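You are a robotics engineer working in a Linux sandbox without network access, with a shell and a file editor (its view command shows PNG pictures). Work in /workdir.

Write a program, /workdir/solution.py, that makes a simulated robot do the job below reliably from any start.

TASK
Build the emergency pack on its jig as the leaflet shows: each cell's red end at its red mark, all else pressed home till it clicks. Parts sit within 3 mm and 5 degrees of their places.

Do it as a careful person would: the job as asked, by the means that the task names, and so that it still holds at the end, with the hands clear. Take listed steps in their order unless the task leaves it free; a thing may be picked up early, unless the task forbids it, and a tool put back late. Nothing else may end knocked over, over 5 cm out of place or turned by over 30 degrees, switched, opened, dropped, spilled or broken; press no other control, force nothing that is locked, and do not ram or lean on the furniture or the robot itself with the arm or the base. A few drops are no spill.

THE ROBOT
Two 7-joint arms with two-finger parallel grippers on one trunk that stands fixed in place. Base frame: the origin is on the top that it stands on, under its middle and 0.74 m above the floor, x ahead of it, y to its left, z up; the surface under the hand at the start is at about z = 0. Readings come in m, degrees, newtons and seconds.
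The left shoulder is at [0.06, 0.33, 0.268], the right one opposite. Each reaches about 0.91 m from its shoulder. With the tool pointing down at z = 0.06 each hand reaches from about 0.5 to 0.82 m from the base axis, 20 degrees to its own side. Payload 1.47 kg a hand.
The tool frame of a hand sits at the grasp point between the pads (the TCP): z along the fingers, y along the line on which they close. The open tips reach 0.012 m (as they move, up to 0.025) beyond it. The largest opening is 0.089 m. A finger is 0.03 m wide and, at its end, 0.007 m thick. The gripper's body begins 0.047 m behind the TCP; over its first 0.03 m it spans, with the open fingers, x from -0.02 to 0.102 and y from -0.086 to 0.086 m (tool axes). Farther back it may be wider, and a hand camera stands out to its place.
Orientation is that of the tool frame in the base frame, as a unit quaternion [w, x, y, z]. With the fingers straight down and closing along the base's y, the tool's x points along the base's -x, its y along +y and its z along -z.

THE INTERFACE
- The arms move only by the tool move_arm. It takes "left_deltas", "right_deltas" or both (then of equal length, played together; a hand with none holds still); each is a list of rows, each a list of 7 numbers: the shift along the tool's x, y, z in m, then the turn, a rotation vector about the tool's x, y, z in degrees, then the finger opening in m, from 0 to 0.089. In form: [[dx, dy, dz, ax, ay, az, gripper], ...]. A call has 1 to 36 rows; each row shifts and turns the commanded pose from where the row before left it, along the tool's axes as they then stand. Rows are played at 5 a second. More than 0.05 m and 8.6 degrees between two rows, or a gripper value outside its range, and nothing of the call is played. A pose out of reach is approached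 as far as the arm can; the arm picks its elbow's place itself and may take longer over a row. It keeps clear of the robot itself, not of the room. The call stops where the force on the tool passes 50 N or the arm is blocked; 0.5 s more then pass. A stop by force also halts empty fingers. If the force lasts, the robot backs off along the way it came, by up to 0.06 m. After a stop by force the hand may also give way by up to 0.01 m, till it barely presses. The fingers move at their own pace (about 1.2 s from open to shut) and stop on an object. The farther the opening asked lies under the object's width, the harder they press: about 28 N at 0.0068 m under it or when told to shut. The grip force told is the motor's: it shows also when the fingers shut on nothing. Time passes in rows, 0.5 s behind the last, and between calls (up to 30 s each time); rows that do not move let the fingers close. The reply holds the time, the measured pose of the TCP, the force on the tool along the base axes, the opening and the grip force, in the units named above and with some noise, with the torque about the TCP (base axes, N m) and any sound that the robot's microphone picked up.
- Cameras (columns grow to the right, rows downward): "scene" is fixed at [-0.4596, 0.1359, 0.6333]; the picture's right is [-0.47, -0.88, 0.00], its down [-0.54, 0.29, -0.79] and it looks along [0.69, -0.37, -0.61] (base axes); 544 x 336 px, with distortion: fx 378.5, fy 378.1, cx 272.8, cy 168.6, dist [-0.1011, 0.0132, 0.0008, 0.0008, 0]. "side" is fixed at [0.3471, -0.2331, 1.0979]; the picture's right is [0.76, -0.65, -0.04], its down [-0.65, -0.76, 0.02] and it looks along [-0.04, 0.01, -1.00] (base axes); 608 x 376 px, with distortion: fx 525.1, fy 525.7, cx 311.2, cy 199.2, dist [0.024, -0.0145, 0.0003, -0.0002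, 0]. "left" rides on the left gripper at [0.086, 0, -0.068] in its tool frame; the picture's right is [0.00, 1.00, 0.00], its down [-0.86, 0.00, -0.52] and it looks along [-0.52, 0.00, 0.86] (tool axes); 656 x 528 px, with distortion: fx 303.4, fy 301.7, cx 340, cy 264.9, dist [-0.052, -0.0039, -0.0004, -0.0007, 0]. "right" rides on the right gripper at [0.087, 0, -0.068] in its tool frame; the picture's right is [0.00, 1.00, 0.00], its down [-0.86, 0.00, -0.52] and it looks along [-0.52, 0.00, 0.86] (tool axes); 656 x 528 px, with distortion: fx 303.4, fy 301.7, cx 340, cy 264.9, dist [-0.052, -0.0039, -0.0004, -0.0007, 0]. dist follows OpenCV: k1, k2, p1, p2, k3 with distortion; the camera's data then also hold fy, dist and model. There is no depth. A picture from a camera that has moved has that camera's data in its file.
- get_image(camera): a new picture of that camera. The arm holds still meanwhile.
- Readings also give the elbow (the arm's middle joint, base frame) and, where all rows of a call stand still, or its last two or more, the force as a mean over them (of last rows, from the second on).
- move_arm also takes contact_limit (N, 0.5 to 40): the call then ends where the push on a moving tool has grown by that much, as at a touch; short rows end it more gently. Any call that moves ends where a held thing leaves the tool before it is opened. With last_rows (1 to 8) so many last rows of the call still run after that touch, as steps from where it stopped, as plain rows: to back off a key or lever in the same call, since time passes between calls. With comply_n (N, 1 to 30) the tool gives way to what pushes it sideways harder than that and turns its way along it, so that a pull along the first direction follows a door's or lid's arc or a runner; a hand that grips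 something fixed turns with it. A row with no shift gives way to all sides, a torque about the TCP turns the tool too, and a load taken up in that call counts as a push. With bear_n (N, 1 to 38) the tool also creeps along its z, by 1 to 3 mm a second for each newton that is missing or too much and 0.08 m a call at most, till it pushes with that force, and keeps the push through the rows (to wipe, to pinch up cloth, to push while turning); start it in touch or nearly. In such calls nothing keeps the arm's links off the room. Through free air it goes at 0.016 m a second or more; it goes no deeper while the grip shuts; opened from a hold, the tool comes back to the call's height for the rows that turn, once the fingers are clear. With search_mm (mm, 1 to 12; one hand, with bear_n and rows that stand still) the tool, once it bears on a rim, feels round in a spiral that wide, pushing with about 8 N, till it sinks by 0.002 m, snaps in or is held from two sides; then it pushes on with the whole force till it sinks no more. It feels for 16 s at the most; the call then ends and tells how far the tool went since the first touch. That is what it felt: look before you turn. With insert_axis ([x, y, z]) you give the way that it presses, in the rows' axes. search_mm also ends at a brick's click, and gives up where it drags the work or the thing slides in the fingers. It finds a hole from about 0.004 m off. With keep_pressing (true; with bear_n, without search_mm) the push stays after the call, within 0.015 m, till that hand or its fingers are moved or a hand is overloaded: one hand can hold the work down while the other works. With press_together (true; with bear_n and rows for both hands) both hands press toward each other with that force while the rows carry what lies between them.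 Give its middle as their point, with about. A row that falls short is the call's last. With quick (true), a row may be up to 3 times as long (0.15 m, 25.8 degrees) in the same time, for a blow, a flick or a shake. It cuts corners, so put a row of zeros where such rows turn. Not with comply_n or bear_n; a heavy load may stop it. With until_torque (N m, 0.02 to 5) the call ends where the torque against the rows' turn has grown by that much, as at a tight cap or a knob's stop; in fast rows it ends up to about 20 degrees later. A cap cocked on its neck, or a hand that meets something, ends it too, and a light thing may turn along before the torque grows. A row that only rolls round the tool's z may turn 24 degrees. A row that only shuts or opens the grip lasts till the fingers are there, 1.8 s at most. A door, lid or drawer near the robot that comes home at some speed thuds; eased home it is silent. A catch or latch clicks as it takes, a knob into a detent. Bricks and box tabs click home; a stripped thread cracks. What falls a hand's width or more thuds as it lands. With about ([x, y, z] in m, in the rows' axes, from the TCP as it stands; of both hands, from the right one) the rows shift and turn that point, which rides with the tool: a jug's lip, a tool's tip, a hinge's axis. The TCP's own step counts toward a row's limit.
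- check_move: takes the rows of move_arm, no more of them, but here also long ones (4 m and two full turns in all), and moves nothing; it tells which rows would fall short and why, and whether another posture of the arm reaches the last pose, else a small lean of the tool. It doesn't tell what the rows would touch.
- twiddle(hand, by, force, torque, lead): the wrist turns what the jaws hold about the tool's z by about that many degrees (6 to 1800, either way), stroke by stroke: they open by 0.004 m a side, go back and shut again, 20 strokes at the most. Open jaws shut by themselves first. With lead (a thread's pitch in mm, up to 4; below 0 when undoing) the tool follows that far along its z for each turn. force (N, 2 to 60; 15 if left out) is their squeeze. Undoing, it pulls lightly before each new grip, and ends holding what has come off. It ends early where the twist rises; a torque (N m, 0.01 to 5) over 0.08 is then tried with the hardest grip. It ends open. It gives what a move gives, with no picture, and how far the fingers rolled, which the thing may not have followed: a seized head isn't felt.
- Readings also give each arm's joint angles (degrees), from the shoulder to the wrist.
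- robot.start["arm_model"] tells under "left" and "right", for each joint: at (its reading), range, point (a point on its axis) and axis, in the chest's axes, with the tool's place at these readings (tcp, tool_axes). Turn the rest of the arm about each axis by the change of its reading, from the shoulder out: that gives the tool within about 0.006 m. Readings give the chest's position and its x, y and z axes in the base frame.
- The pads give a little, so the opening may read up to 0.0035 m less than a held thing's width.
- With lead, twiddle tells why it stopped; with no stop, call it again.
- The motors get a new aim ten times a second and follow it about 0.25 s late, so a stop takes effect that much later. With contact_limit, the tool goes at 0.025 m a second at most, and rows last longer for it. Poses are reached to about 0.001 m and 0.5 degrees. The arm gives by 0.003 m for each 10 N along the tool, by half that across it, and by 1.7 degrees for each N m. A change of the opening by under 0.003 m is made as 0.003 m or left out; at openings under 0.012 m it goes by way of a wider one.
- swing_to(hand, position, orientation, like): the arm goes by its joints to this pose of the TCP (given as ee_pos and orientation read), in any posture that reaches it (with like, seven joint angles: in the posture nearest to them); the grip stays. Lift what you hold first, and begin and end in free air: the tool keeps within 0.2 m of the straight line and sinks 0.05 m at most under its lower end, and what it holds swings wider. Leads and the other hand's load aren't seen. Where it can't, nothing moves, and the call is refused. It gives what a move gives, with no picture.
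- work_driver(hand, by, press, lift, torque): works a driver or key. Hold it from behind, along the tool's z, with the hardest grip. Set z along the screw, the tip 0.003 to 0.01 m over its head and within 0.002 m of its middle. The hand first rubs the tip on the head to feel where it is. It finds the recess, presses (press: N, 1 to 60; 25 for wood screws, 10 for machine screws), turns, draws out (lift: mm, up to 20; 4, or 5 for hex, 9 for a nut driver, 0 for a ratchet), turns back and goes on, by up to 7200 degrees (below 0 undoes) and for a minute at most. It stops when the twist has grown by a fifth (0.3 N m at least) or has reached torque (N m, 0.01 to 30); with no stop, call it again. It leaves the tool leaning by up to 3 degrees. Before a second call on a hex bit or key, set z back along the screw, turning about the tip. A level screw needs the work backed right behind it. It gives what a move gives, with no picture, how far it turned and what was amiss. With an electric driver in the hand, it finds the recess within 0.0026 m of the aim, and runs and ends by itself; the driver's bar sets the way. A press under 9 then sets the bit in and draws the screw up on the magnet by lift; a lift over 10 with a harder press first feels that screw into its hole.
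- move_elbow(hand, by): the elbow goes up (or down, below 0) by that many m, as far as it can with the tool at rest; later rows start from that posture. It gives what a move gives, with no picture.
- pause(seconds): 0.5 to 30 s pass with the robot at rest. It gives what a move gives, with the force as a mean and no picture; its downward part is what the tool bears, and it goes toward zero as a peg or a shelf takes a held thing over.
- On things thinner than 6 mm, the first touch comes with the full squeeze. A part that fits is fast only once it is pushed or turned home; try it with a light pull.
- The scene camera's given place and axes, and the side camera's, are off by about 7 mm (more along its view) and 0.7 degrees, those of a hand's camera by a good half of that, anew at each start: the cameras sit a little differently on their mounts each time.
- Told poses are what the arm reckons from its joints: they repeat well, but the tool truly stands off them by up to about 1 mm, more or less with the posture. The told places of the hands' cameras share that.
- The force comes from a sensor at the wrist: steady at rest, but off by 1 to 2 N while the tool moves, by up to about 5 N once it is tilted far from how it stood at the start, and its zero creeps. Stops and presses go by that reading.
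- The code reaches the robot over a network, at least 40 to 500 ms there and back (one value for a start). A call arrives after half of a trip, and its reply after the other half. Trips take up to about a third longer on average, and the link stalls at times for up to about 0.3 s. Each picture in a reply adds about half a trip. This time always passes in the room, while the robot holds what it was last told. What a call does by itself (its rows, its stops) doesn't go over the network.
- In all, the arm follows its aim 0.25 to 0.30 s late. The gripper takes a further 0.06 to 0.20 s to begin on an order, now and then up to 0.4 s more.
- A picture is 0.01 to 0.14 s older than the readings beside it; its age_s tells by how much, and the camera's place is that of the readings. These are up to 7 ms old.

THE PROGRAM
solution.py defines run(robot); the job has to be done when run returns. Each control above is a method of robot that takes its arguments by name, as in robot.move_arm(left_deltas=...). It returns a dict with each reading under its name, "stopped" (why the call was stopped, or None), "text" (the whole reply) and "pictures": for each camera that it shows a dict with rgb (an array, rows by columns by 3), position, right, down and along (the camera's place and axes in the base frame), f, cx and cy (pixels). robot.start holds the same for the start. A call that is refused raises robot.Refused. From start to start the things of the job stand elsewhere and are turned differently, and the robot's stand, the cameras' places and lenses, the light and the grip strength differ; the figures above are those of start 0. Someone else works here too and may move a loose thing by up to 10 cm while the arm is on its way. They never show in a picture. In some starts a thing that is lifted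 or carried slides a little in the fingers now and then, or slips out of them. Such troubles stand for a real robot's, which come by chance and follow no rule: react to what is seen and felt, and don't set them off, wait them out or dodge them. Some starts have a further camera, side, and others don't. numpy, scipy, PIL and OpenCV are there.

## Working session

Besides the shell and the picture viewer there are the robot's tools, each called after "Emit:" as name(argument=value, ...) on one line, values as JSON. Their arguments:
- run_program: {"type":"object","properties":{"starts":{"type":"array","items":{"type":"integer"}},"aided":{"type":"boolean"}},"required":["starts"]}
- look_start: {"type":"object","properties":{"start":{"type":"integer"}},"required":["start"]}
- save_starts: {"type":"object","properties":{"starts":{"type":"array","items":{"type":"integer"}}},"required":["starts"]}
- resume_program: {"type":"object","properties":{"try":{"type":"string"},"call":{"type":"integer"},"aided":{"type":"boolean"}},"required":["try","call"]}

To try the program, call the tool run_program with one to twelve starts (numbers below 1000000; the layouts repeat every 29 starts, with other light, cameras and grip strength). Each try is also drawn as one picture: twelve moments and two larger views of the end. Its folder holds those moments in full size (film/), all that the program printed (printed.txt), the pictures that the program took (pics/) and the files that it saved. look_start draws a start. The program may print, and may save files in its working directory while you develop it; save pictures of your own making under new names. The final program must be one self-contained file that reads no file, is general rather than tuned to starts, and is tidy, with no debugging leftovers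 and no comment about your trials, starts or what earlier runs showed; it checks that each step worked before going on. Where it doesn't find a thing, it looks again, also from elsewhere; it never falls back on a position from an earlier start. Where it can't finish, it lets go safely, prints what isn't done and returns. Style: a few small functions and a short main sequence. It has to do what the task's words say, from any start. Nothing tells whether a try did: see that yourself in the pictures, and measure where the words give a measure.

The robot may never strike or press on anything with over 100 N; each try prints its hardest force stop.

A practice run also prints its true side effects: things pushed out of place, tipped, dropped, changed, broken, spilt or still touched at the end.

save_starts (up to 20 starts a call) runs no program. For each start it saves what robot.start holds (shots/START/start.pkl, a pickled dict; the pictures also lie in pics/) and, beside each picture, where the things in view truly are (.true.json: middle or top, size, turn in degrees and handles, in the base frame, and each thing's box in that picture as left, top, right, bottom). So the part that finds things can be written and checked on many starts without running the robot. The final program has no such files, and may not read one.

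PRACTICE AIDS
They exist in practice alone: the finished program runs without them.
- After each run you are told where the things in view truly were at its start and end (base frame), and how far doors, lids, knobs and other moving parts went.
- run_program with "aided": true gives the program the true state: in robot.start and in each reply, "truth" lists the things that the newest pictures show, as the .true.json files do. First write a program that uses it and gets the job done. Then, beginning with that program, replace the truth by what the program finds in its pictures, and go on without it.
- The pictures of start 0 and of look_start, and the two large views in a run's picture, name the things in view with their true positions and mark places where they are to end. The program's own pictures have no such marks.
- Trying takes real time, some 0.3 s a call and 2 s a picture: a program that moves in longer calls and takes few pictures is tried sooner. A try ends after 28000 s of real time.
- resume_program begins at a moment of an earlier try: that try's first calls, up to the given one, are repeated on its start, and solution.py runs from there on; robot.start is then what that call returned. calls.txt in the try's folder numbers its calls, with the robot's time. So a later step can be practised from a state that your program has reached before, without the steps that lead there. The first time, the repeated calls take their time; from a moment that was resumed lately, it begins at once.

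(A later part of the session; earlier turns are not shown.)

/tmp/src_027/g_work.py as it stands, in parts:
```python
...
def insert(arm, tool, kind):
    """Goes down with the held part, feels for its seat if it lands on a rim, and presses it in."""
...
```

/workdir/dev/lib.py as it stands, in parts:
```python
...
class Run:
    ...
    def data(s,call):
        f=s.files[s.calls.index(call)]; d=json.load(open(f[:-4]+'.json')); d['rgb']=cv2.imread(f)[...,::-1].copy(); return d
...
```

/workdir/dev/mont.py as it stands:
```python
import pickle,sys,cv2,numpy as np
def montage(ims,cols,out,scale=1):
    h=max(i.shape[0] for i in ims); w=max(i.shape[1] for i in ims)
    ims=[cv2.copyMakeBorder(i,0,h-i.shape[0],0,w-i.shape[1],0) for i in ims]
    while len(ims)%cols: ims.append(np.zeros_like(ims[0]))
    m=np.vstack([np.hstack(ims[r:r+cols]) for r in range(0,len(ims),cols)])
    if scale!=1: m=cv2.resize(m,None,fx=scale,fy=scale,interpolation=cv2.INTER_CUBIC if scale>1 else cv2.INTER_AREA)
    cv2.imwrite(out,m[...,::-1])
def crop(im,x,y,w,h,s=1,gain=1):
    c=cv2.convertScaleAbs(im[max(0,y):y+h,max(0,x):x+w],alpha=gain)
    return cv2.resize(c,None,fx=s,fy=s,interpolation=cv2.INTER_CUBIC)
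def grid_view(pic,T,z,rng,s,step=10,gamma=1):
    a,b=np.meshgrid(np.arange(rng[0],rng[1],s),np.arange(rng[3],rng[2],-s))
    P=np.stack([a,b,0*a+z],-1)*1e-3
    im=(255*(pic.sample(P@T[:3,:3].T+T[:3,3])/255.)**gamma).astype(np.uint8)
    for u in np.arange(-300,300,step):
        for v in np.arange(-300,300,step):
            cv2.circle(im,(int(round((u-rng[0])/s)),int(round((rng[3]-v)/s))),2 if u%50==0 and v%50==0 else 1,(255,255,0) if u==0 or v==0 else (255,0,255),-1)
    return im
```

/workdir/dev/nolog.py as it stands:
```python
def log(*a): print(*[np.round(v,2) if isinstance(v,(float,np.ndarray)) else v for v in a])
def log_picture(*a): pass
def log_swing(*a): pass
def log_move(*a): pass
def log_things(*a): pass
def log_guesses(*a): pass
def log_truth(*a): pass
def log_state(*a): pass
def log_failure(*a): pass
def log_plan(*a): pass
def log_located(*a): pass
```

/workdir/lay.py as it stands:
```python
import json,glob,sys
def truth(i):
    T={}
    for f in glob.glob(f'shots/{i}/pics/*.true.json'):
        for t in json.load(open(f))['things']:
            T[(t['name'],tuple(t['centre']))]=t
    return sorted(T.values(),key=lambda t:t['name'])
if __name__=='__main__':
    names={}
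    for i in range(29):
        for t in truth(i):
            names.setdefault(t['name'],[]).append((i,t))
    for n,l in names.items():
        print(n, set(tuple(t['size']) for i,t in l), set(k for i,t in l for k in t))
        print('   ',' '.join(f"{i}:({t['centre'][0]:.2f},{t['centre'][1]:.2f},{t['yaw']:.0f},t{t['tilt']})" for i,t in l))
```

```bash
cd /workdir && cat dev/lib.py | head -80 && grep -n "STATE" runs/057_start215/log.txt | head -40
```

```text
import sys,pickle,time,glob,json,os; sys.path.insert(0,'/workdir/dev'); sys.path.insert(0,'/workdir')
from mont import *
import lay
for f in sorted(glob.glob('/workdir/src/*.py')): exec(compile(open(f).read(),f,'exec'))
def paint(pic): return (PALETTE[pic.classes]).astype(np.uint8)
def draw(im,pic,thing,col=(255,0,255),s=1,off=(0,0)):
    L=inverse(pic.camera)@thing.pose; pts,n,ch=outline(pic,thing,L)
    for p in pic.pixels(moved(L,pts)): cv2.circle(im,tuple(int(v) for v in np.round(((p-off+.5)*s-.5)*16)),12,col,-1,cv2.LINE_AA,4)
    return im
def zoom(pic,things,s=3,pad=20,gamma=1,around=None):
    px=np.concatenate([pic.project(moved(t.pose,t.kind.shape.frame())) for t in (around or things)])
    lo=np.clip(px.min(0)-pad,0,600).astype(int); hi=np.clip(px.max(0)+pad,10,700).astype(int)
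    im=cv2.resize((255*(pic.rgb[lo[1]:hi[1],lo[0]:hi[0]].clip(0,255)/255)**gamma).astype(np.uint8),None,fx=s,fy=s,interpolation=cv2.INTER_CUBIC)
    for t,c in zip(things,[(255,0,255),(0,255,255),(255,255,0)]*9): draw(im,pic,t,c,s,lo)
    return im
exec(open('/workdir/dev/nolog.py').read())
class Fake:
    class Refused(Exception): pass
    def __init__(s,i): s.start=pickle.load(open(f'/workdir/shots/{i}/start.pkl','rb'))
def true_jig(i):
    cells=[t for t in lay.truth(i) if 'cell' in t['name']]
    return shift(*np.mean([t['centre'] for t in cells],0)[:2])@turn(z=cells[0]['yaw'])@shift(-.255,.11)
def true_leaflet(i):
    t=[t for t in lay.truth(i) if 'leaf' in t['name']][0]
    return shift(*t['centre'][:2])@turn(z=t['yaw'])@shift(y=-.0965)
class Sim(Fake):
    """kinematics only"""
    def __init__(s,i): Fake.__init__(s,i); s.state={k:v for k,v in s.start.items() if k!='pictures'}; s.state['stopped']=None; s.state['text']=''; s.n=0
    def put(s,hand,q):
        T=s.bench.arms[hand=='right'].chain.forward(q)[0][0]; x,y,z,w=Rotation.from_matrix(T[:3,:3]).as_quat()
        s.state.update({hand+'_ee_pos':T[:3,3],hand+'_orientation':[w,x,y,z],hand+'_joint angles':np.degrees(q)}); return s.state
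    def swing_to(s,hand,position,orientation,like): s.n+=1; return s.put(hand,np.radians(like))
    def move_arm(s,left_deltas=None,right_deltas=None,**k):
        hand='left' if left_deltas else 'right'; a=s.bench.arms[hand=='right']; T=a.pose
        for r in left_deltas or right_deltas: T=T@shift(*r[:3])@turn(*r[3:6])
        s.state[hand+'_opening']=r[6]
        return s.put(hand,a.chain.solve(T,a.q)[0][0])
def sim_bench(i):
    r=Sim(i); r.bench=B=Bench(r); return B
KEY={'case':CASE,'board':BOARD,'fuse':FUSE,'relay':RELAY,'green lamp':GREEN,'orange':ORANGE,'cord':CORD,'cell':CELL,'lid':LID,'cover':COVER,'lens':LENS,'button':BUTTON}
def kind_of(n): return next((k for s,k in KEY.items() if s in n),None)
def true_bench(i,rng=None):
    B=sim_bench(i); B.jig=Thing(JIG,true_jig(i)); B.leaflet=Thing(LEAFLET,true_leaflet(i)@LEAN); B.make_room()
    for t in lay.truth(i):
        k=kind_of(t['name'])
        if k:
            rest=k.rests[1 if k is FUSE else 2 if k in(GREEN,ORANGE,CORD) else 0]
            B.loose.append(Thing(k,shift(*t['centre'][:2])@turn(z=t['yaw']+(rng.integers(4)*90 if rng and k.socket else 0))@rest))
    sq=B.squares; balls=np.c_[sq.reshape(-1,3),np.zeros(B.bare.size)][:,None]
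    B.bare=(clearance(balls,[t.block() for t in B.things]+B.tall).reshape(B.bare.shape)>.01)&(abs(B.grid[...,0])<.5)&(abs(B.grid[...,1]+.05)<.3); B.seen[:]=True
    return B
_h={}; _src=open('/workdir/dev/hooks.py').read(); exec(_src[:_src.index('LOG =')]+_src[_src.index('def pack('):_src.index('def log_picture(')])
class Run:
    def __init__(s,r,st='*'):
        s.dir=glob.glob(f'/workdir/runs/{int(r):03d}_start{st}')[0]; s.D=pickle.load(open(s.dir+'/dev.pkl','rb'))
        s.files=[f for f in sorted(glob.glob(s.dir+'/pics/*.png')) if not os.path.basename(f).startswith('000')]
        s.files.sort(key=lambda f:int(os.path.basename(f).split('_')[0])); s.files=s.files[-len(s.D['pics']):]
        s.calls=[p['call'] for p in s.D['pics']]
    def data(s,call):
        f=s.files[s.calls.index(call)]; d=json.load(open(f[:-4]+'.json')); d['rgb']=cv2.imread(f)[...,::-1].copy(); return d
    def get(s,call,dress=True):
        st=s.D['pics'][s.calls.index(call)]; B=restore(None,st); arm=B.arms[st['arm']=='right']
        B.seen,B.bare=np.zeros((2,*B.grid.shape[:2]),bool)
        pic=Picture(s.data(call)); pic.told=pic.camera; pic.camera=arm.pose@arm.mount@arm.correction
        if dress: B.dress(pic,arm)
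        return B,arm,pic
def full(pic,things,s=1):
    im=cv2.resize(pic.rgb.clip(0,255).astype(np.uint8),None,fx=s,fy=s,interpolation=cv2.INTER_CUBIC)
    for t,c in zip(things,[(255,0,255),(0,255,255),(255,255,0)]*9): draw(im,pic,t,c,s)
    return im
def rawpic(run,name,B=None):
    f=f'/workdir/runs/{run}/pics/{name}'; d=json.load(open(f+'.json')); d['rgb']=cv2.imread(f+'.png')[...,::-1].copy(); p=Picture(d)
    if B:
        a=B.arms[name.endswith('right')]; a.pose=p.camera@inverse(a.mount); a.q=a.chain.solve(a.pose)[0][0]; a.other.q=a.other.rest; B.dress(p,a)
    return p
23:[76] STATE 0 case t 207.2 cpu 74.41
49:[97] STATE 1 board t 242.8 cpu 76.41
86:[132] STATE 2 fuse t 313.9 cpu 79.07
145:[195] STATE 3 relay t 437.3 cpu 85.03
181:[227] STATE 4 green terminal t 498.3 cpu 87.09
234:[286] STATE 5 orange terminal t 604.5 cpu 93.55
297:[353] STATE 6 cord grip t 728.2 cpu 101.98
366:[432] STATE 7 cord grip t 883.1 cpu 109.15
440:[510] STATE 8 cell t 1025.2 cpu 115.63
483:[552] STATE 9 cell t 1099.7 cpu 120.18
535:[597] STATE 10 cell t 1182.1 cpu 125.42
572:[631] STATE 11 lid t 1247.1 cpu 127.03
606:[657] STATE 12 cover t 1293.2 cpu 129.08
670:[720] STATE 13 lens t 1424.4 cpu 152.62
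708:[754] STATE 14 button t 1507.0 cpu 154.97
```

```bash
cd /workdir && ./r <<'E'
from lib import *
R=Run(57,215)
print([c for c in R.calls if 600<c<660])
ims=[]
for c in [c for c in R.calls if 622<c<650]:
    d=R.data(c); im=d['rgb'].copy(); cv2.putText(im,str(c),(10,30),0,1,(255,255,0),2); ims.append(im)
montage(ims,3,'/workdir/view/a.png')
E
```

```text
[601, 606, 613, 619, 634, 637, 644, 657]
```

View /workdir/view/a.png

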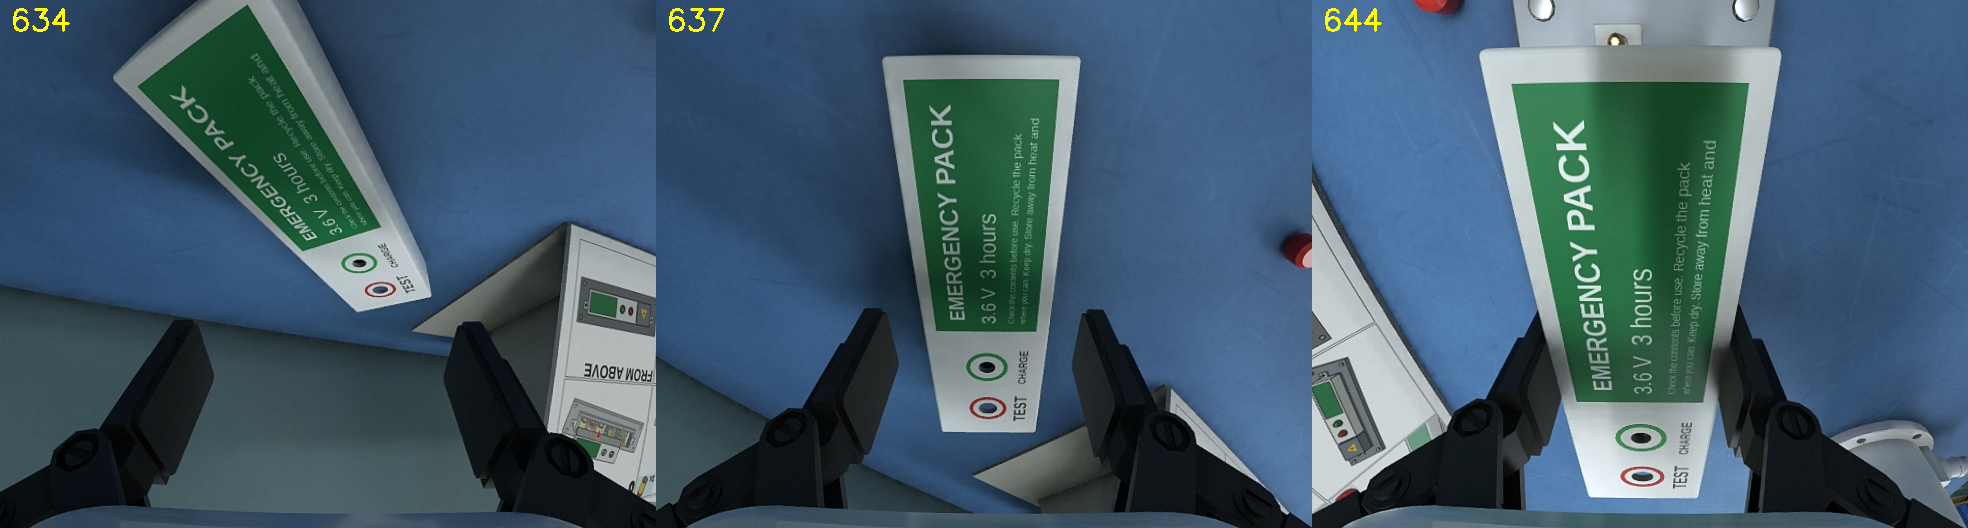

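```bash
cd /workdir && ./r <<'E'
from lib import *
R=Run(57,215)
cs=[c for c in R.calls if 425<c<615]
print(cs)
ims=[]
for c in cs[-12:]:
    d=R.data(c); im=d['rgb'].copy(); cv2.putText(im,str(c),(10,30),0,1,(255,255,0),2); ims.append(im)
montage(ims,4,'/workdir/view/a.png')
E
```

```text
[437, 442, 456, 460, 462, 464, 481, 486, 493, 513, 517, 531, 535, 542, 548, 552, 556, 560, 568, 570, 573, 575, 580, 587, 593, 597, 601, 606, 613]
```

View /workdir/view/a.png

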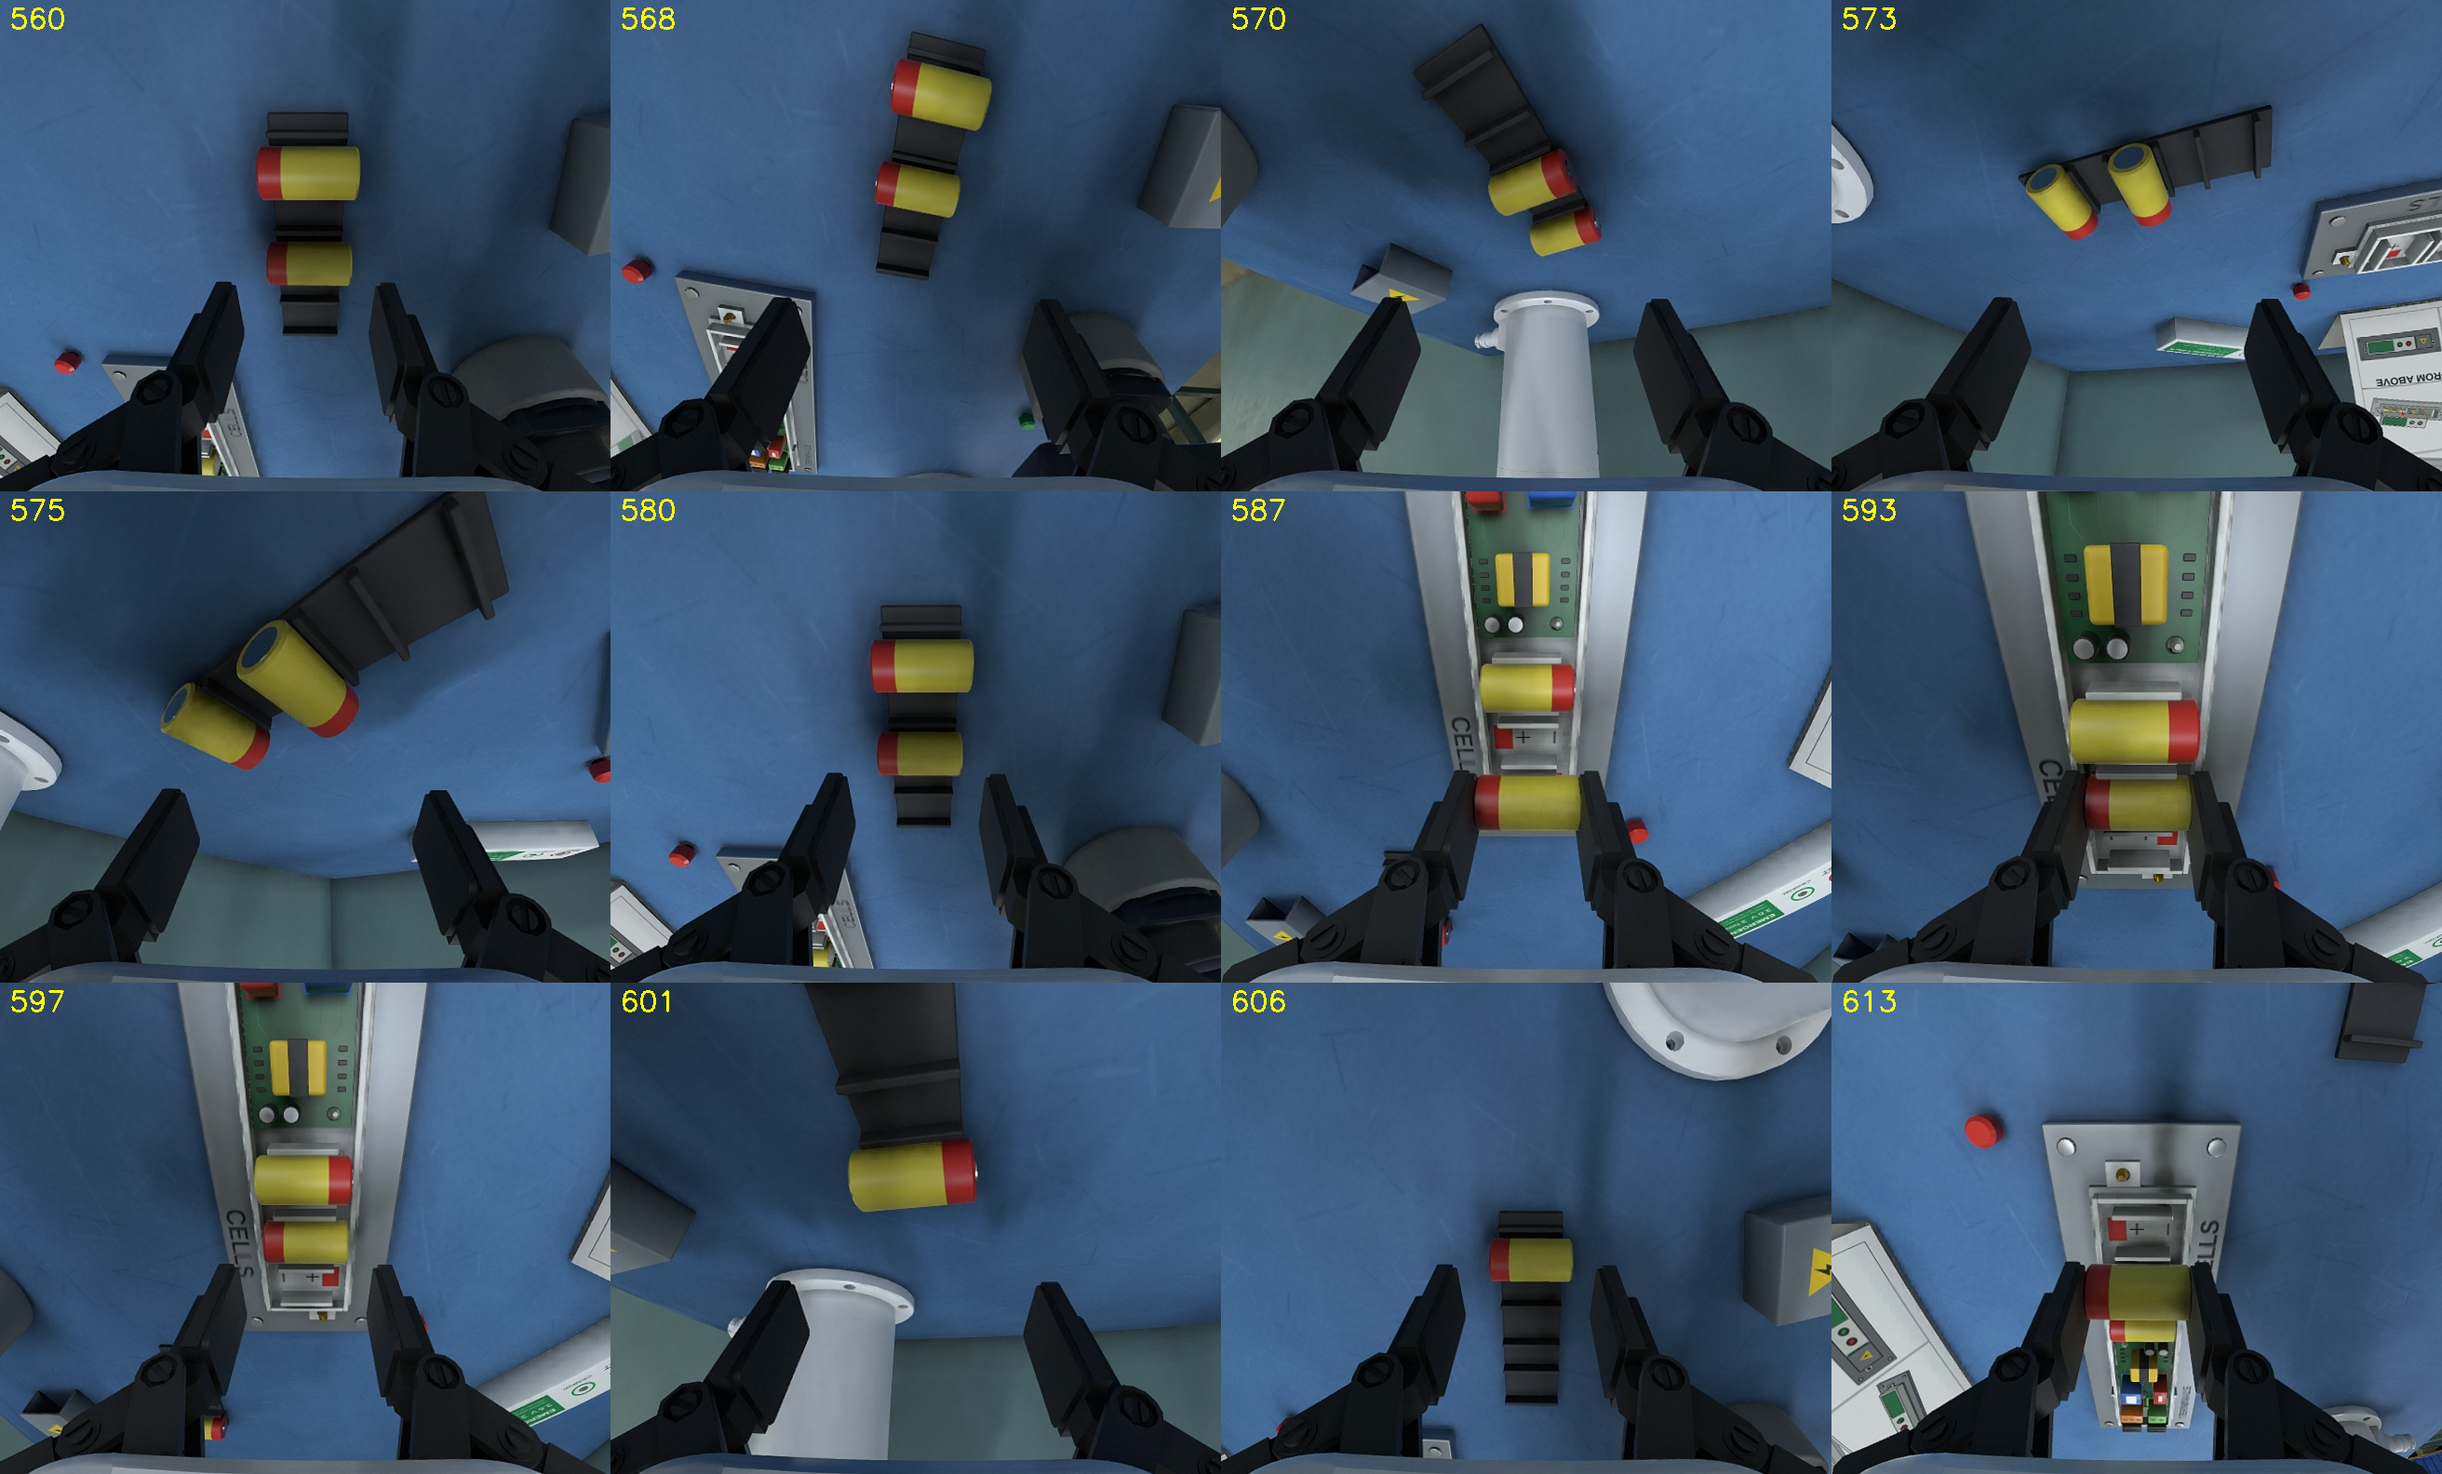

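```bash
cd /workdir && python3 dev/build.py final && python3 dev/lint.py; wc -l solution.py; grep -n "truth\|pickle\|open(" solution.py | head; cp solution.py /tmp/solution_final_v1.py; cp -r src /tmp/src_v1
```

```text
2101 lines
lines 2102 over 120: 0 max 120
long adjust 29
unused run
long search 30
long dress 27
stored only []
blank runs [] dev []
2101 solution.py
```

Emit:
run_program(starts=[217,218,219,220,221,222])

```text
start 217: the program ran to its end; ended at 1206 s after 753 calls; force stops 0; side effects: none; picture: runs/058_start217/film.png
truly, at the start (base frame, m): white pack case middle [0.196, 0.217, 0.008], turned 73.0 degrees; charger board middle [0.373, 0.47, 0.01], turned -169.0 degrees; yellow cell middle [0.258, -0.069, 0.015], turned -89.0 degrees; yellow cell middle [0.259, -0.117, 0.015], turned -89.0 degrees; yellow cell middle [0.26, -0.165, 0.015], turned -89.0 degrees; blue relay middle [0.164, 0.496, 0.009], turned -38.0 degrees; red fuse middle [0.29, 0.42, 0.006], turned 76.0 degrees; orange mains terminal middle [0.242, 0.449, 0.007], turned -68.0 degrees; green lamp terminal middle [0.41, 0.337, 0.007], turned -3.0 degrees; cord grip middle [0.335, 0.389, 0.006], turned -147.0 degrees; cord grip middle [0.089, 0.419, 0.006], turned -1.0 degrees; long pack lid middle [0.452, -0.221, 0.015], turned -63.0 degrees; grey terminal cover middle [0.323, -0.237, 0.015], turned -82.0 degrees; red test button middle [0.488, -0.028, 0.007], turned -151.0 degrees; green charge lens middle [0.362, -0.048, 0.007], turned -27.0 degrees; emergency pack leaflet middle [0.606, 0.231, 0.133], turned -82.0 degrees
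truly, at the end (base frame, m): white pack case middle [0.362, 0.144, 0.018], turned -89.0 degrees; charger board middle [0.361, 0.185, 0.026], turned -88.0 degrees; yellow cell middle [0.366, 0.042, 0.025], turned -89.0 degrees; yellow cell middle [0.363, 0.076, 0.026], turned 91.0 degrees; yellow cell middle [0.363, 0.11, 0.026], turned -89.0 degrees; blue relay middle [0.371, 0.191, 0.027], turned -88.0 degrees; red fuse middle [0.348, 0.19, 0.026], turned -89.0 degrees; orange mains terminal middle [0.371, 0.228, 0.026], turned 91.0 degrees; green lamp terminal middle [0.349, 0.227, 0.026], turned 91.0 degrees; cord grip middle [0.348, 0.254, 0.023], turned 91.0 degrees; cord grip middle [0.371, 0.255, 0.023], turned 91.0 degrees; long pack lid middle [0.363, 0.112, 0.029], turned -89.0 degrees; grey terminal cover middle [0.36, 0.242, 0.029], turned -89.0 degrees; red test button middle [0.361, 0.182, 0.047], turned 100.0 degrees; green charge lens middle [0.362, 0.147, 0.047], turned -100.0 degrees
Trying again: the green terminal is no longer where it was seen.
Trying again: the cord grip is no longer where it was seen.
Trying again: the cell slipped out of the fingers.
The pack is built.

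start 218: the program ran to its end; ended at 1030 s after 653 calls; force stops 1, the hardest at 50 N; side effects: none; picture: runs/058_start218/film.png
truly, at the start (base frame, m): white pack case middle [0.228, 0.219, 0.008], turned 64.0 degrees; charger board middle [0.416, 0.363, 0.01], turned -123.0 degrees; yellow cell middle [0.237, -0.09, 0.015], turned -95.0 degrees; yellow cell middle [0.232, -0.138, 0.015], turned -95.0 degrees; yellow cell middle [0.228, -0.186, 0.015], turned -95.0 degrees; blue relay middle [0.439, 0.502, 0.009], turned 10.0 degrees; red fuse middle [0.439, 0.063, 0.006], turned 175.0 degrees; orange mains terminal middle [0.439, 0.545, 0.007], turned -109.0 degrees; green lamp terminal middle [0.322, 0.422, 0.007], turned -143.0 degrees; cord grip middle [0.475, 0.203, 0.006], turned 65.0 degrees; cord grip middle [0.491, 0.284, 0.006], turned -13.0 degrees; long pack lid middle [0.425, -0.186, 0.015], turned -76.0 degrees; grey terminal cover middle [0.383, -0.341, 0.015], turned -139.0 degrees; red test button middle [0.174, 0.003, 0.007], turned -29.0 degrees; green charge lens middle [0.488, 0.103, 0.007], turned -65.0 degrees; emergency pack leaflet middle [0.622, 0.142, 0.133], turned -95.0 degrees
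truly, at the end (base frame, m): white pack case middle [0.365, 0.109, 0.018], turned -95.0 degrees; charger board middle [0.368, 0.15, 0.026], turned -95.0 degrees; yellow cell middle [0.362, 0.075, 0.025], turned -95.0 degrees; yellow cell middle [0.359, 0.041, 0.025], turned 85.0 degrees; blue relay middle [0.379, 0.154, 0.027], turned -95.0 degrees; red fuse middle [0.356, 0.156, 0.026], turned -95.0 degrees; orange mains terminal middle [0.383, 0.191, 0.026], turned -95.0 degrees; green lamp terminal middle [0.361, 0.193, 0.026], turned 85.0 degrees; cord grip middle [0.387, 0.218, 0.023], turned 87.0 degrees; cord grip middle [0.363, 0.221, 0.023], turned 85.0 degrees; long pack lid middle [0.362, 0.077, 0.029], turned -95.0 degrees; grey terminal cover middle [0.374, 0.206, 0.029], turned -95.0 degrees; red test button middle [0.368, 0.147, 0.047], turned 99.0 degrees; green charge lens middle [0.365, 0.112, 0.048], turned -162.0 degrees
The pack is built.

start 219: the program ran to its end; ended at 1162 s after 685 calls; force stops 0; side effects: none; picture: runs/058_start219/film.png
truly, at the start (base frame, m): white pack case middle [0.125, 0.076, 0.008], turned -83.0 degrees; charger board middle [0.366, 0.278, 0.01], turned 69.0 degrees; yellow cell middle [0.254, -0.232, 0.015], turned -87.0 degrees; yellow cell middle [0.256, -0.28, 0.015], turned -87.0 degrees; yellow cell middle [0.258, -0.328, 0.015], turned -87.0 degrees; blue relay middle [0.233, 0.224, 0.009], turned 18.0 degrees; red fuse middle [0.235, 0.316, 0.006], turned 41.0 degrees; orange mains terminal middle [0.228, 0.174, 0.007], turned -127.0 degrees; green lamp terminal middle [0.212, 0.001, 0.007], turned 57.0 degrees; cord grip middle [0.435, 0.032, 0.006], turned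 169.0 degrees; cord grip middle [0.192, 0.12, 0.006], turned 40.0 degrees; long pack lid middle [0.488, -0.343, 0.015], turned -146.0 degrees; grey terminal cover middle [0.205, -0.132, 0.015], turned -103.0 degrees; red test button middle [0.499, -0.219, 0.007], turned -103.0 degrees; green charge lens middle [0.171, -0.335, 0.007], turned 10.0 degrees; emergency pack leaflet middle [0.63, 0.033, 0.133], turned -86.0 degrees
truly, at the end (base frame, m): white pack case middle [0.353, -0.017, 0.018], turned -87.0 degrees; charger board middle [0.351, 0.025, 0.026], turned -87.0 degrees; yellow cell middle [0.356, -0.052, 0.025], turned -87.0 degrees; yellow cell middle [0.355, -0.085, 0.026], turned 93.0 degrees; yellow cell middle [0.359, -0.119, 0.025], turned -87.0 degrees; blue relay middle [0.361, 0.03, 0.027], turned 94.0 degrees; red fuse middle [0.337, 0.029, 0.026], turned -85.0 degrees; orange mains terminal middle [0.36, 0.067, 0.026], turned -87.0 degrees; green lamp terminal middle [0.338, 0.066, 0.026], turned -88.0 degrees; cord grip middle [0.336, 0.093, 0.023], turned -87.0 degrees; cord grip middle [0.36, 0.094, 0.023], turned -87.0 degrees; long pack lid middle [0.355, -0.049, 0.029], turned -87.0 degrees; grey terminal cover middle [0.348, 0.08, 0.029], turned -87.0 degrees; red test button middle [0.351, 0.021, 0.047], turned 104.0 degrees; green charge lens middle [0.353, -0.014, 0.047], turned 156.0 degrees
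Trying again: the green terminal is no longer where it was seen.
The pack is built.

start 220: the program ran to its end; ended at 1270 s after 712 calls; force stops 0; side effects: none; picture: runs/058_start220/film.png
truly, at the start (base frame, m): white pack case middle [0.181, -0.131, 0.008], turned 112.0 degrees; charger board middle [0.264, 0.121, 0.01], turned -180.0 degrees; yellow cell middle [0.261, -0.345, 0.015], turned -89.0 degrees; yellow cell middle [0.262, -0.393, 0.015], turned -89.0 degrees; yellow cell middle [0.262, -0.441, 0.015], turned -89.0 degrees; blue relay middle [0.108, 0.113, 0.009], turned -158.0 degrees; red fuse middle [0.488, 0.067, 0.006], turned -141.0 degrees; orange mains terminal middle [0.168, 0.054, 0.007], turned -69.0 degrees; green lamp terminal middle [0.203, 0.173, 0.007], turned -81.0 degrees; cord grip middle [0.398, 0.094, 0.006], turned -134.0 degrees; cord grip middle [0.461, -0.004, 0.006], turned 52.0 degrees; long pack lid middle [0.548, -0.475, 0.015], turned 117.0 degrees; grey terminal cover middle [0.177, -0.44, 0.015], turned 129.0 degrees; red test button middle [0.476, -0.2, 0.007], turned 146.0 degrees; green charge lens middle [0.335, -0.437, 0.007], turned -3.0 degrees; emergency pack leaflet middle [0.639, -0.114, 0.133], turned -92.0 degrees
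truly, at the end (base frame, m): white pack case middle [0.367, -0.134, 0.018], turned -89.0 degrees; charger board middle [0.366, -0.091, 0.026], turned -89.0 degrees; yellow cell middle [0.369, -0.235, 0.026], turned -89.0 degrees; yellow cell middle [0.369, -0.201, 0.026], turned 91.0 degrees; yellow cell middle [0.369, -0.168, 0.026], turned -89.0 degrees; blue relay middle [0.376, -0.086, 0.027], turned -89.0 degrees; red fuse middle [0.353, -0.087, 0.026], turned -90.0 degrees; orange mains terminal middle [0.376, -0.049, 0.026], turned 91.0 degrees; green lamp terminal middle [0.354, -0.049, 0.026], turned -89.0 degrees; cord grip middle [0.377, -0.023, 0.023], turned 93.0 degrees; cord grip middle [0.353, -0.023, 0.023], turned 91.0 degrees; long pack lid middle [0.367, -0.166, 0.029], turned -89.0 degrees; grey terminal cover middle [0.365, -0.036, 0.029], turned -90.0 degrees; red test button middle [0.366, -0.096, 0.047], turned -75.0 degrees; green charge lens middle [0.367, -0.131, 0.047], turned 28.0 degrees
Trying again: the fuse is no longer where it was seen.
The pack is built.

start 221: the program ran to its end; ended at 1294 s after 745 calls; force stops 0; side effects: none; picture: runs/058_start221/film.png
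truly, at the start (base frame, m): white pack case middle [0.142, -0.131, 0.008], turned 64.0 degrees; charger board middle [0.33, 0.161, 0.01], turned -160.0 degrees; yellow cell middle [0.249, -0.372, 0.015], turned -91.0 degrees; yellow cell middle [0.248, -0.42, 0.015], turned -91.0 degrees; yellow cell middle [0.248, -0.468, 0.015], turned -91.0 degrees; blue relay middle [0.466, 0.002, 0.009], turned -83.0 degrees; red fuse middle [0.545, 0.08, 0.006], turned -86.0 degrees; orange mains terminal middle [0.109, 0.094, 0.007], turned -148.0 degrees; green lamp terminal middle [0.478, -0.089, 0.007], turned -54.0 degrees; cord grip middle [0.056, 0.132, 0.006], turned -22.0 degrees; cord grip middle [0.309, 0.079, 0.006], turned 45.0 degrees; long pack lid middle [0.364, -0.503, 0.015], turned 68.0 degrees; grey terminal cover middle [0.145, -0.437, 0.015], turned 47.0 degrees; red test button middle [0.521, -0.197, 0.007], turned 161.0 degrees; green charge lens middle [0.517, -0.09, 0.007], turned -6.0 degrees; emergency pack leaflet middle [0.653, -0.206, 0.133], turned -94.0 degrees
truly, at the end (base frame, m): white pack case middle [0.362, -0.164, 0.018], turned -91.0 degrees; charger board middle [0.362, -0.122, 0.026], turned -91.0 degrees; yellow cell middle [0.363, -0.198, 0.026], turned -91.0 degrees; yellow cell middle [0.36, -0.232, 0.026], turned 89.0 degrees; yellow cell middle [0.361, -0.266, 0.026], turned -91.0 degrees; blue relay middle [0.373, -0.117, 0.027], turned 89.0 degrees; red fuse middle [0.349, -0.116, 0.026], turned -91.0 degrees; orange mains terminal middle [0.374, -0.08, 0.026], turned 89.0 degrees; green lamp terminal middle [0.352, -0.079, 0.026], turned 89.0 degrees; cord grip middle [0.352, -0.053, 0.023], turned -91.0 degrees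; cord grip middle [0.376, -0.053, 0.023], turned -93.0 degrees; long pack lid middle [0.361, -0.196, 0.029], turned -91.0 degrees; grey terminal cover middle [0.364, -0.066, 0.029], turned -92.0 degrees; red test button middle [0.363, -0.126, 0.047], turned -83.0 degrees; green charge lens middle [0.362, -0.161, 0.047], turned 100.0 degrees
Trying again: the case slipped out of the fingers.
Trying again: the cord grip slipped out of the fingers.
The pack is built.

start 222: the program ran to its end; ended at 1353 s after 860 calls; force stops 0; side effects: none; picture: runs/058_start222/film.png
truly, at the start (base frame, m): white pack case middle [0.263, -0.007, 0.008], turned -84.0 degrees; charger board middle [0.301, 0.243, 0.01], turned 180.0 degrees; yellow cell middle [0.275, -0.214, 0.015], turned -84.0 degrees; yellow cell middle [0.28, -0.262, 0.015], turned -84.0 degrees; yellow cell middle [0.285, -0.31, 0.015], turned -84.0 degrees; blue relay middle [0.485, 0.298, 0.009], turned 130.0 degrees; red fuse middle [0.235, 0.333, 0.006], turned -33.0 degrees; orange mains terminal middle [0.389, 0.259, 0.007], turned 153.0 degrees; green lamp terminal middle [0.141, 0.239, 0.007], turned -93.0 degrees; cord grip middle [0.481, 0.088, 0.006], turned 166.0 degrees; cord grip middle [0.16, -0.017, 0.006], turned 155.0 degrees; long pack lid middle [0.458, -0.215, 0.015], turned 72.0 degrees; grey terminal cover middle [0.2, -0.288, 0.015], turned 125.0 degrees; red test button middle [0.313, -0.424, 0.007], turned 72.0 degrees; green charge lens middle [0.366, -0.338, 0.007], turned -138.0 degrees; emergency pack leaflet middle [0.658, -0.05, 0.133], turned -76.0 degrees
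truly, at the end (base frame, m): white pack case middle [0.361, 0.006, 0.018], turned -84.0 degrees; charger board middle [0.356, 0.047, 0.026], turned -83.0 degrees; yellow cell middle [0.366, -0.028, 0.025], turned -84.0 degrees; yellow cell middle [0.369, -0.062, 0.025], turned 96.0 degrees; yellow cell middle [0.373, -0.095, 0.025], turned -84.0 degrees; blue relay middle [0.366, 0.053, 0.027], turned 97.0 degrees; red fuse middle [0.343, 0.051, 0.026], turned 97.0 degrees; orange mains terminal middle [0.363, 0.09, 0.026], turned -84.0 degrees; green lamp terminal middle [0.34, 0.088, 0.026], turned 97.0 degrees; cord grip middle [0.361, 0.118, 0.023], turned 96.0 degrees; cord grip middle [0.337, 0.115, 0.023], turned 96.0 degrees; long pack lid middle [0.364, -0.026, 0.029], turned -84.0 degrees; grey terminal cover middle [0.351, 0.103, 0.029], turned -84.0 degrees; red test button middle [0.357, 0.044, 0.047], turned -73.0 degrees; green charge lens middle [0.361, 0.009, 0.047], turned -174.0 degrees
Trying again: the orange terminal slipped out of the fingers.
Trying again: the cord grip slipped out of the fingers.
The pack is built.
```

View /workdir/runs/058_start218/film.png

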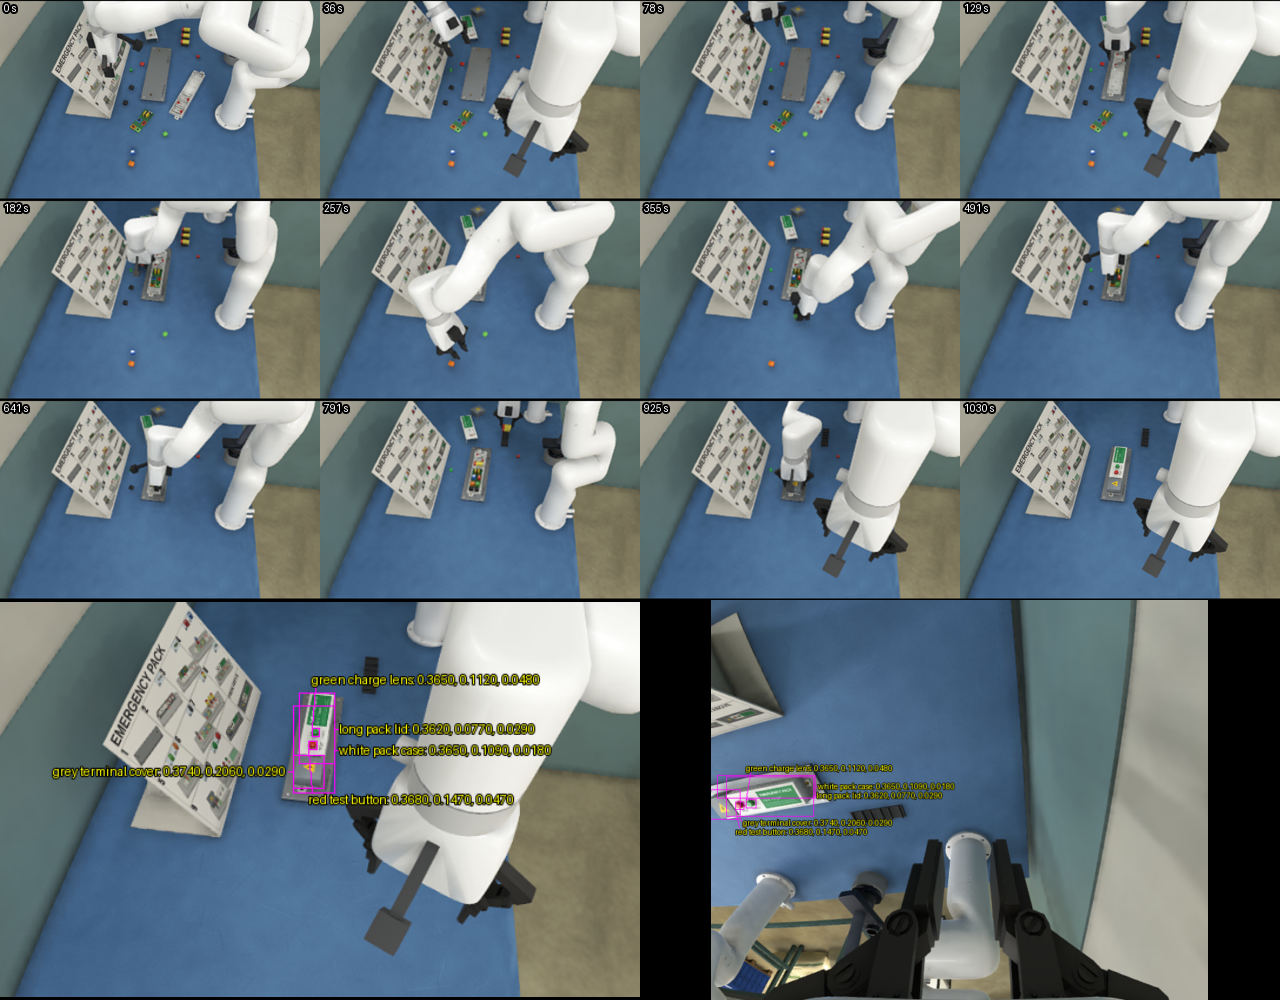

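```bash
cd /workdir; ls runs/058_start218; for s in 217 218 219 220 221 222; do echo $s $(grep -c -i "snap" runs/058_start$s/calls.txt); done; head -5 runs/058_start218/calls.txt | cut -c1-250; grep -n -i "50 N\|force" runs/058_start218/calls.txt | cut -c1-250 | head
```

```text
calls.txt
film
film.png
pics
printed.txt
solution.py
217 0
218 0
219 0
220 0
221 0
222 0
1 3.1 s swing_to
2 5.4 s swing_to
3 7.3 s swing_to
4 9.1 s swing_to
5 11.0 s swing_to
```

```bash
cd /workdir && cat > dev/lastpics.py <<'E'
import sys,glob,os,cv2
sys.path.insert(0,'/workdir/dev')
from mont import *
d=glob.glob(f'/workdir/runs/*_start{sys.argv[1]}')[-1]
fs=sorted(glob.glob(d+'/pics/*.png'),key=lambda f:int(os.path.basename(f).split('_')[0]))
a,b=int(sys.argv[2]),int(sys.argv[3])
ims=[]
for f in fs[a:b or None]:
    im=cv2.resize(cv2.imread(f)[...,::-1].copy(),(394,317),interpolation=cv2.INTER_AREA); cv2.putText(im,os.path.basename(f)[:-4],(5,20),0,.6,(255,255,0),2); ims.append(im)
montage(ims,5,'/workdir/view/a.png'); print(len(fs))
E
python3 dev/lastpics.py 218 -30 -10
```

```text
107
```

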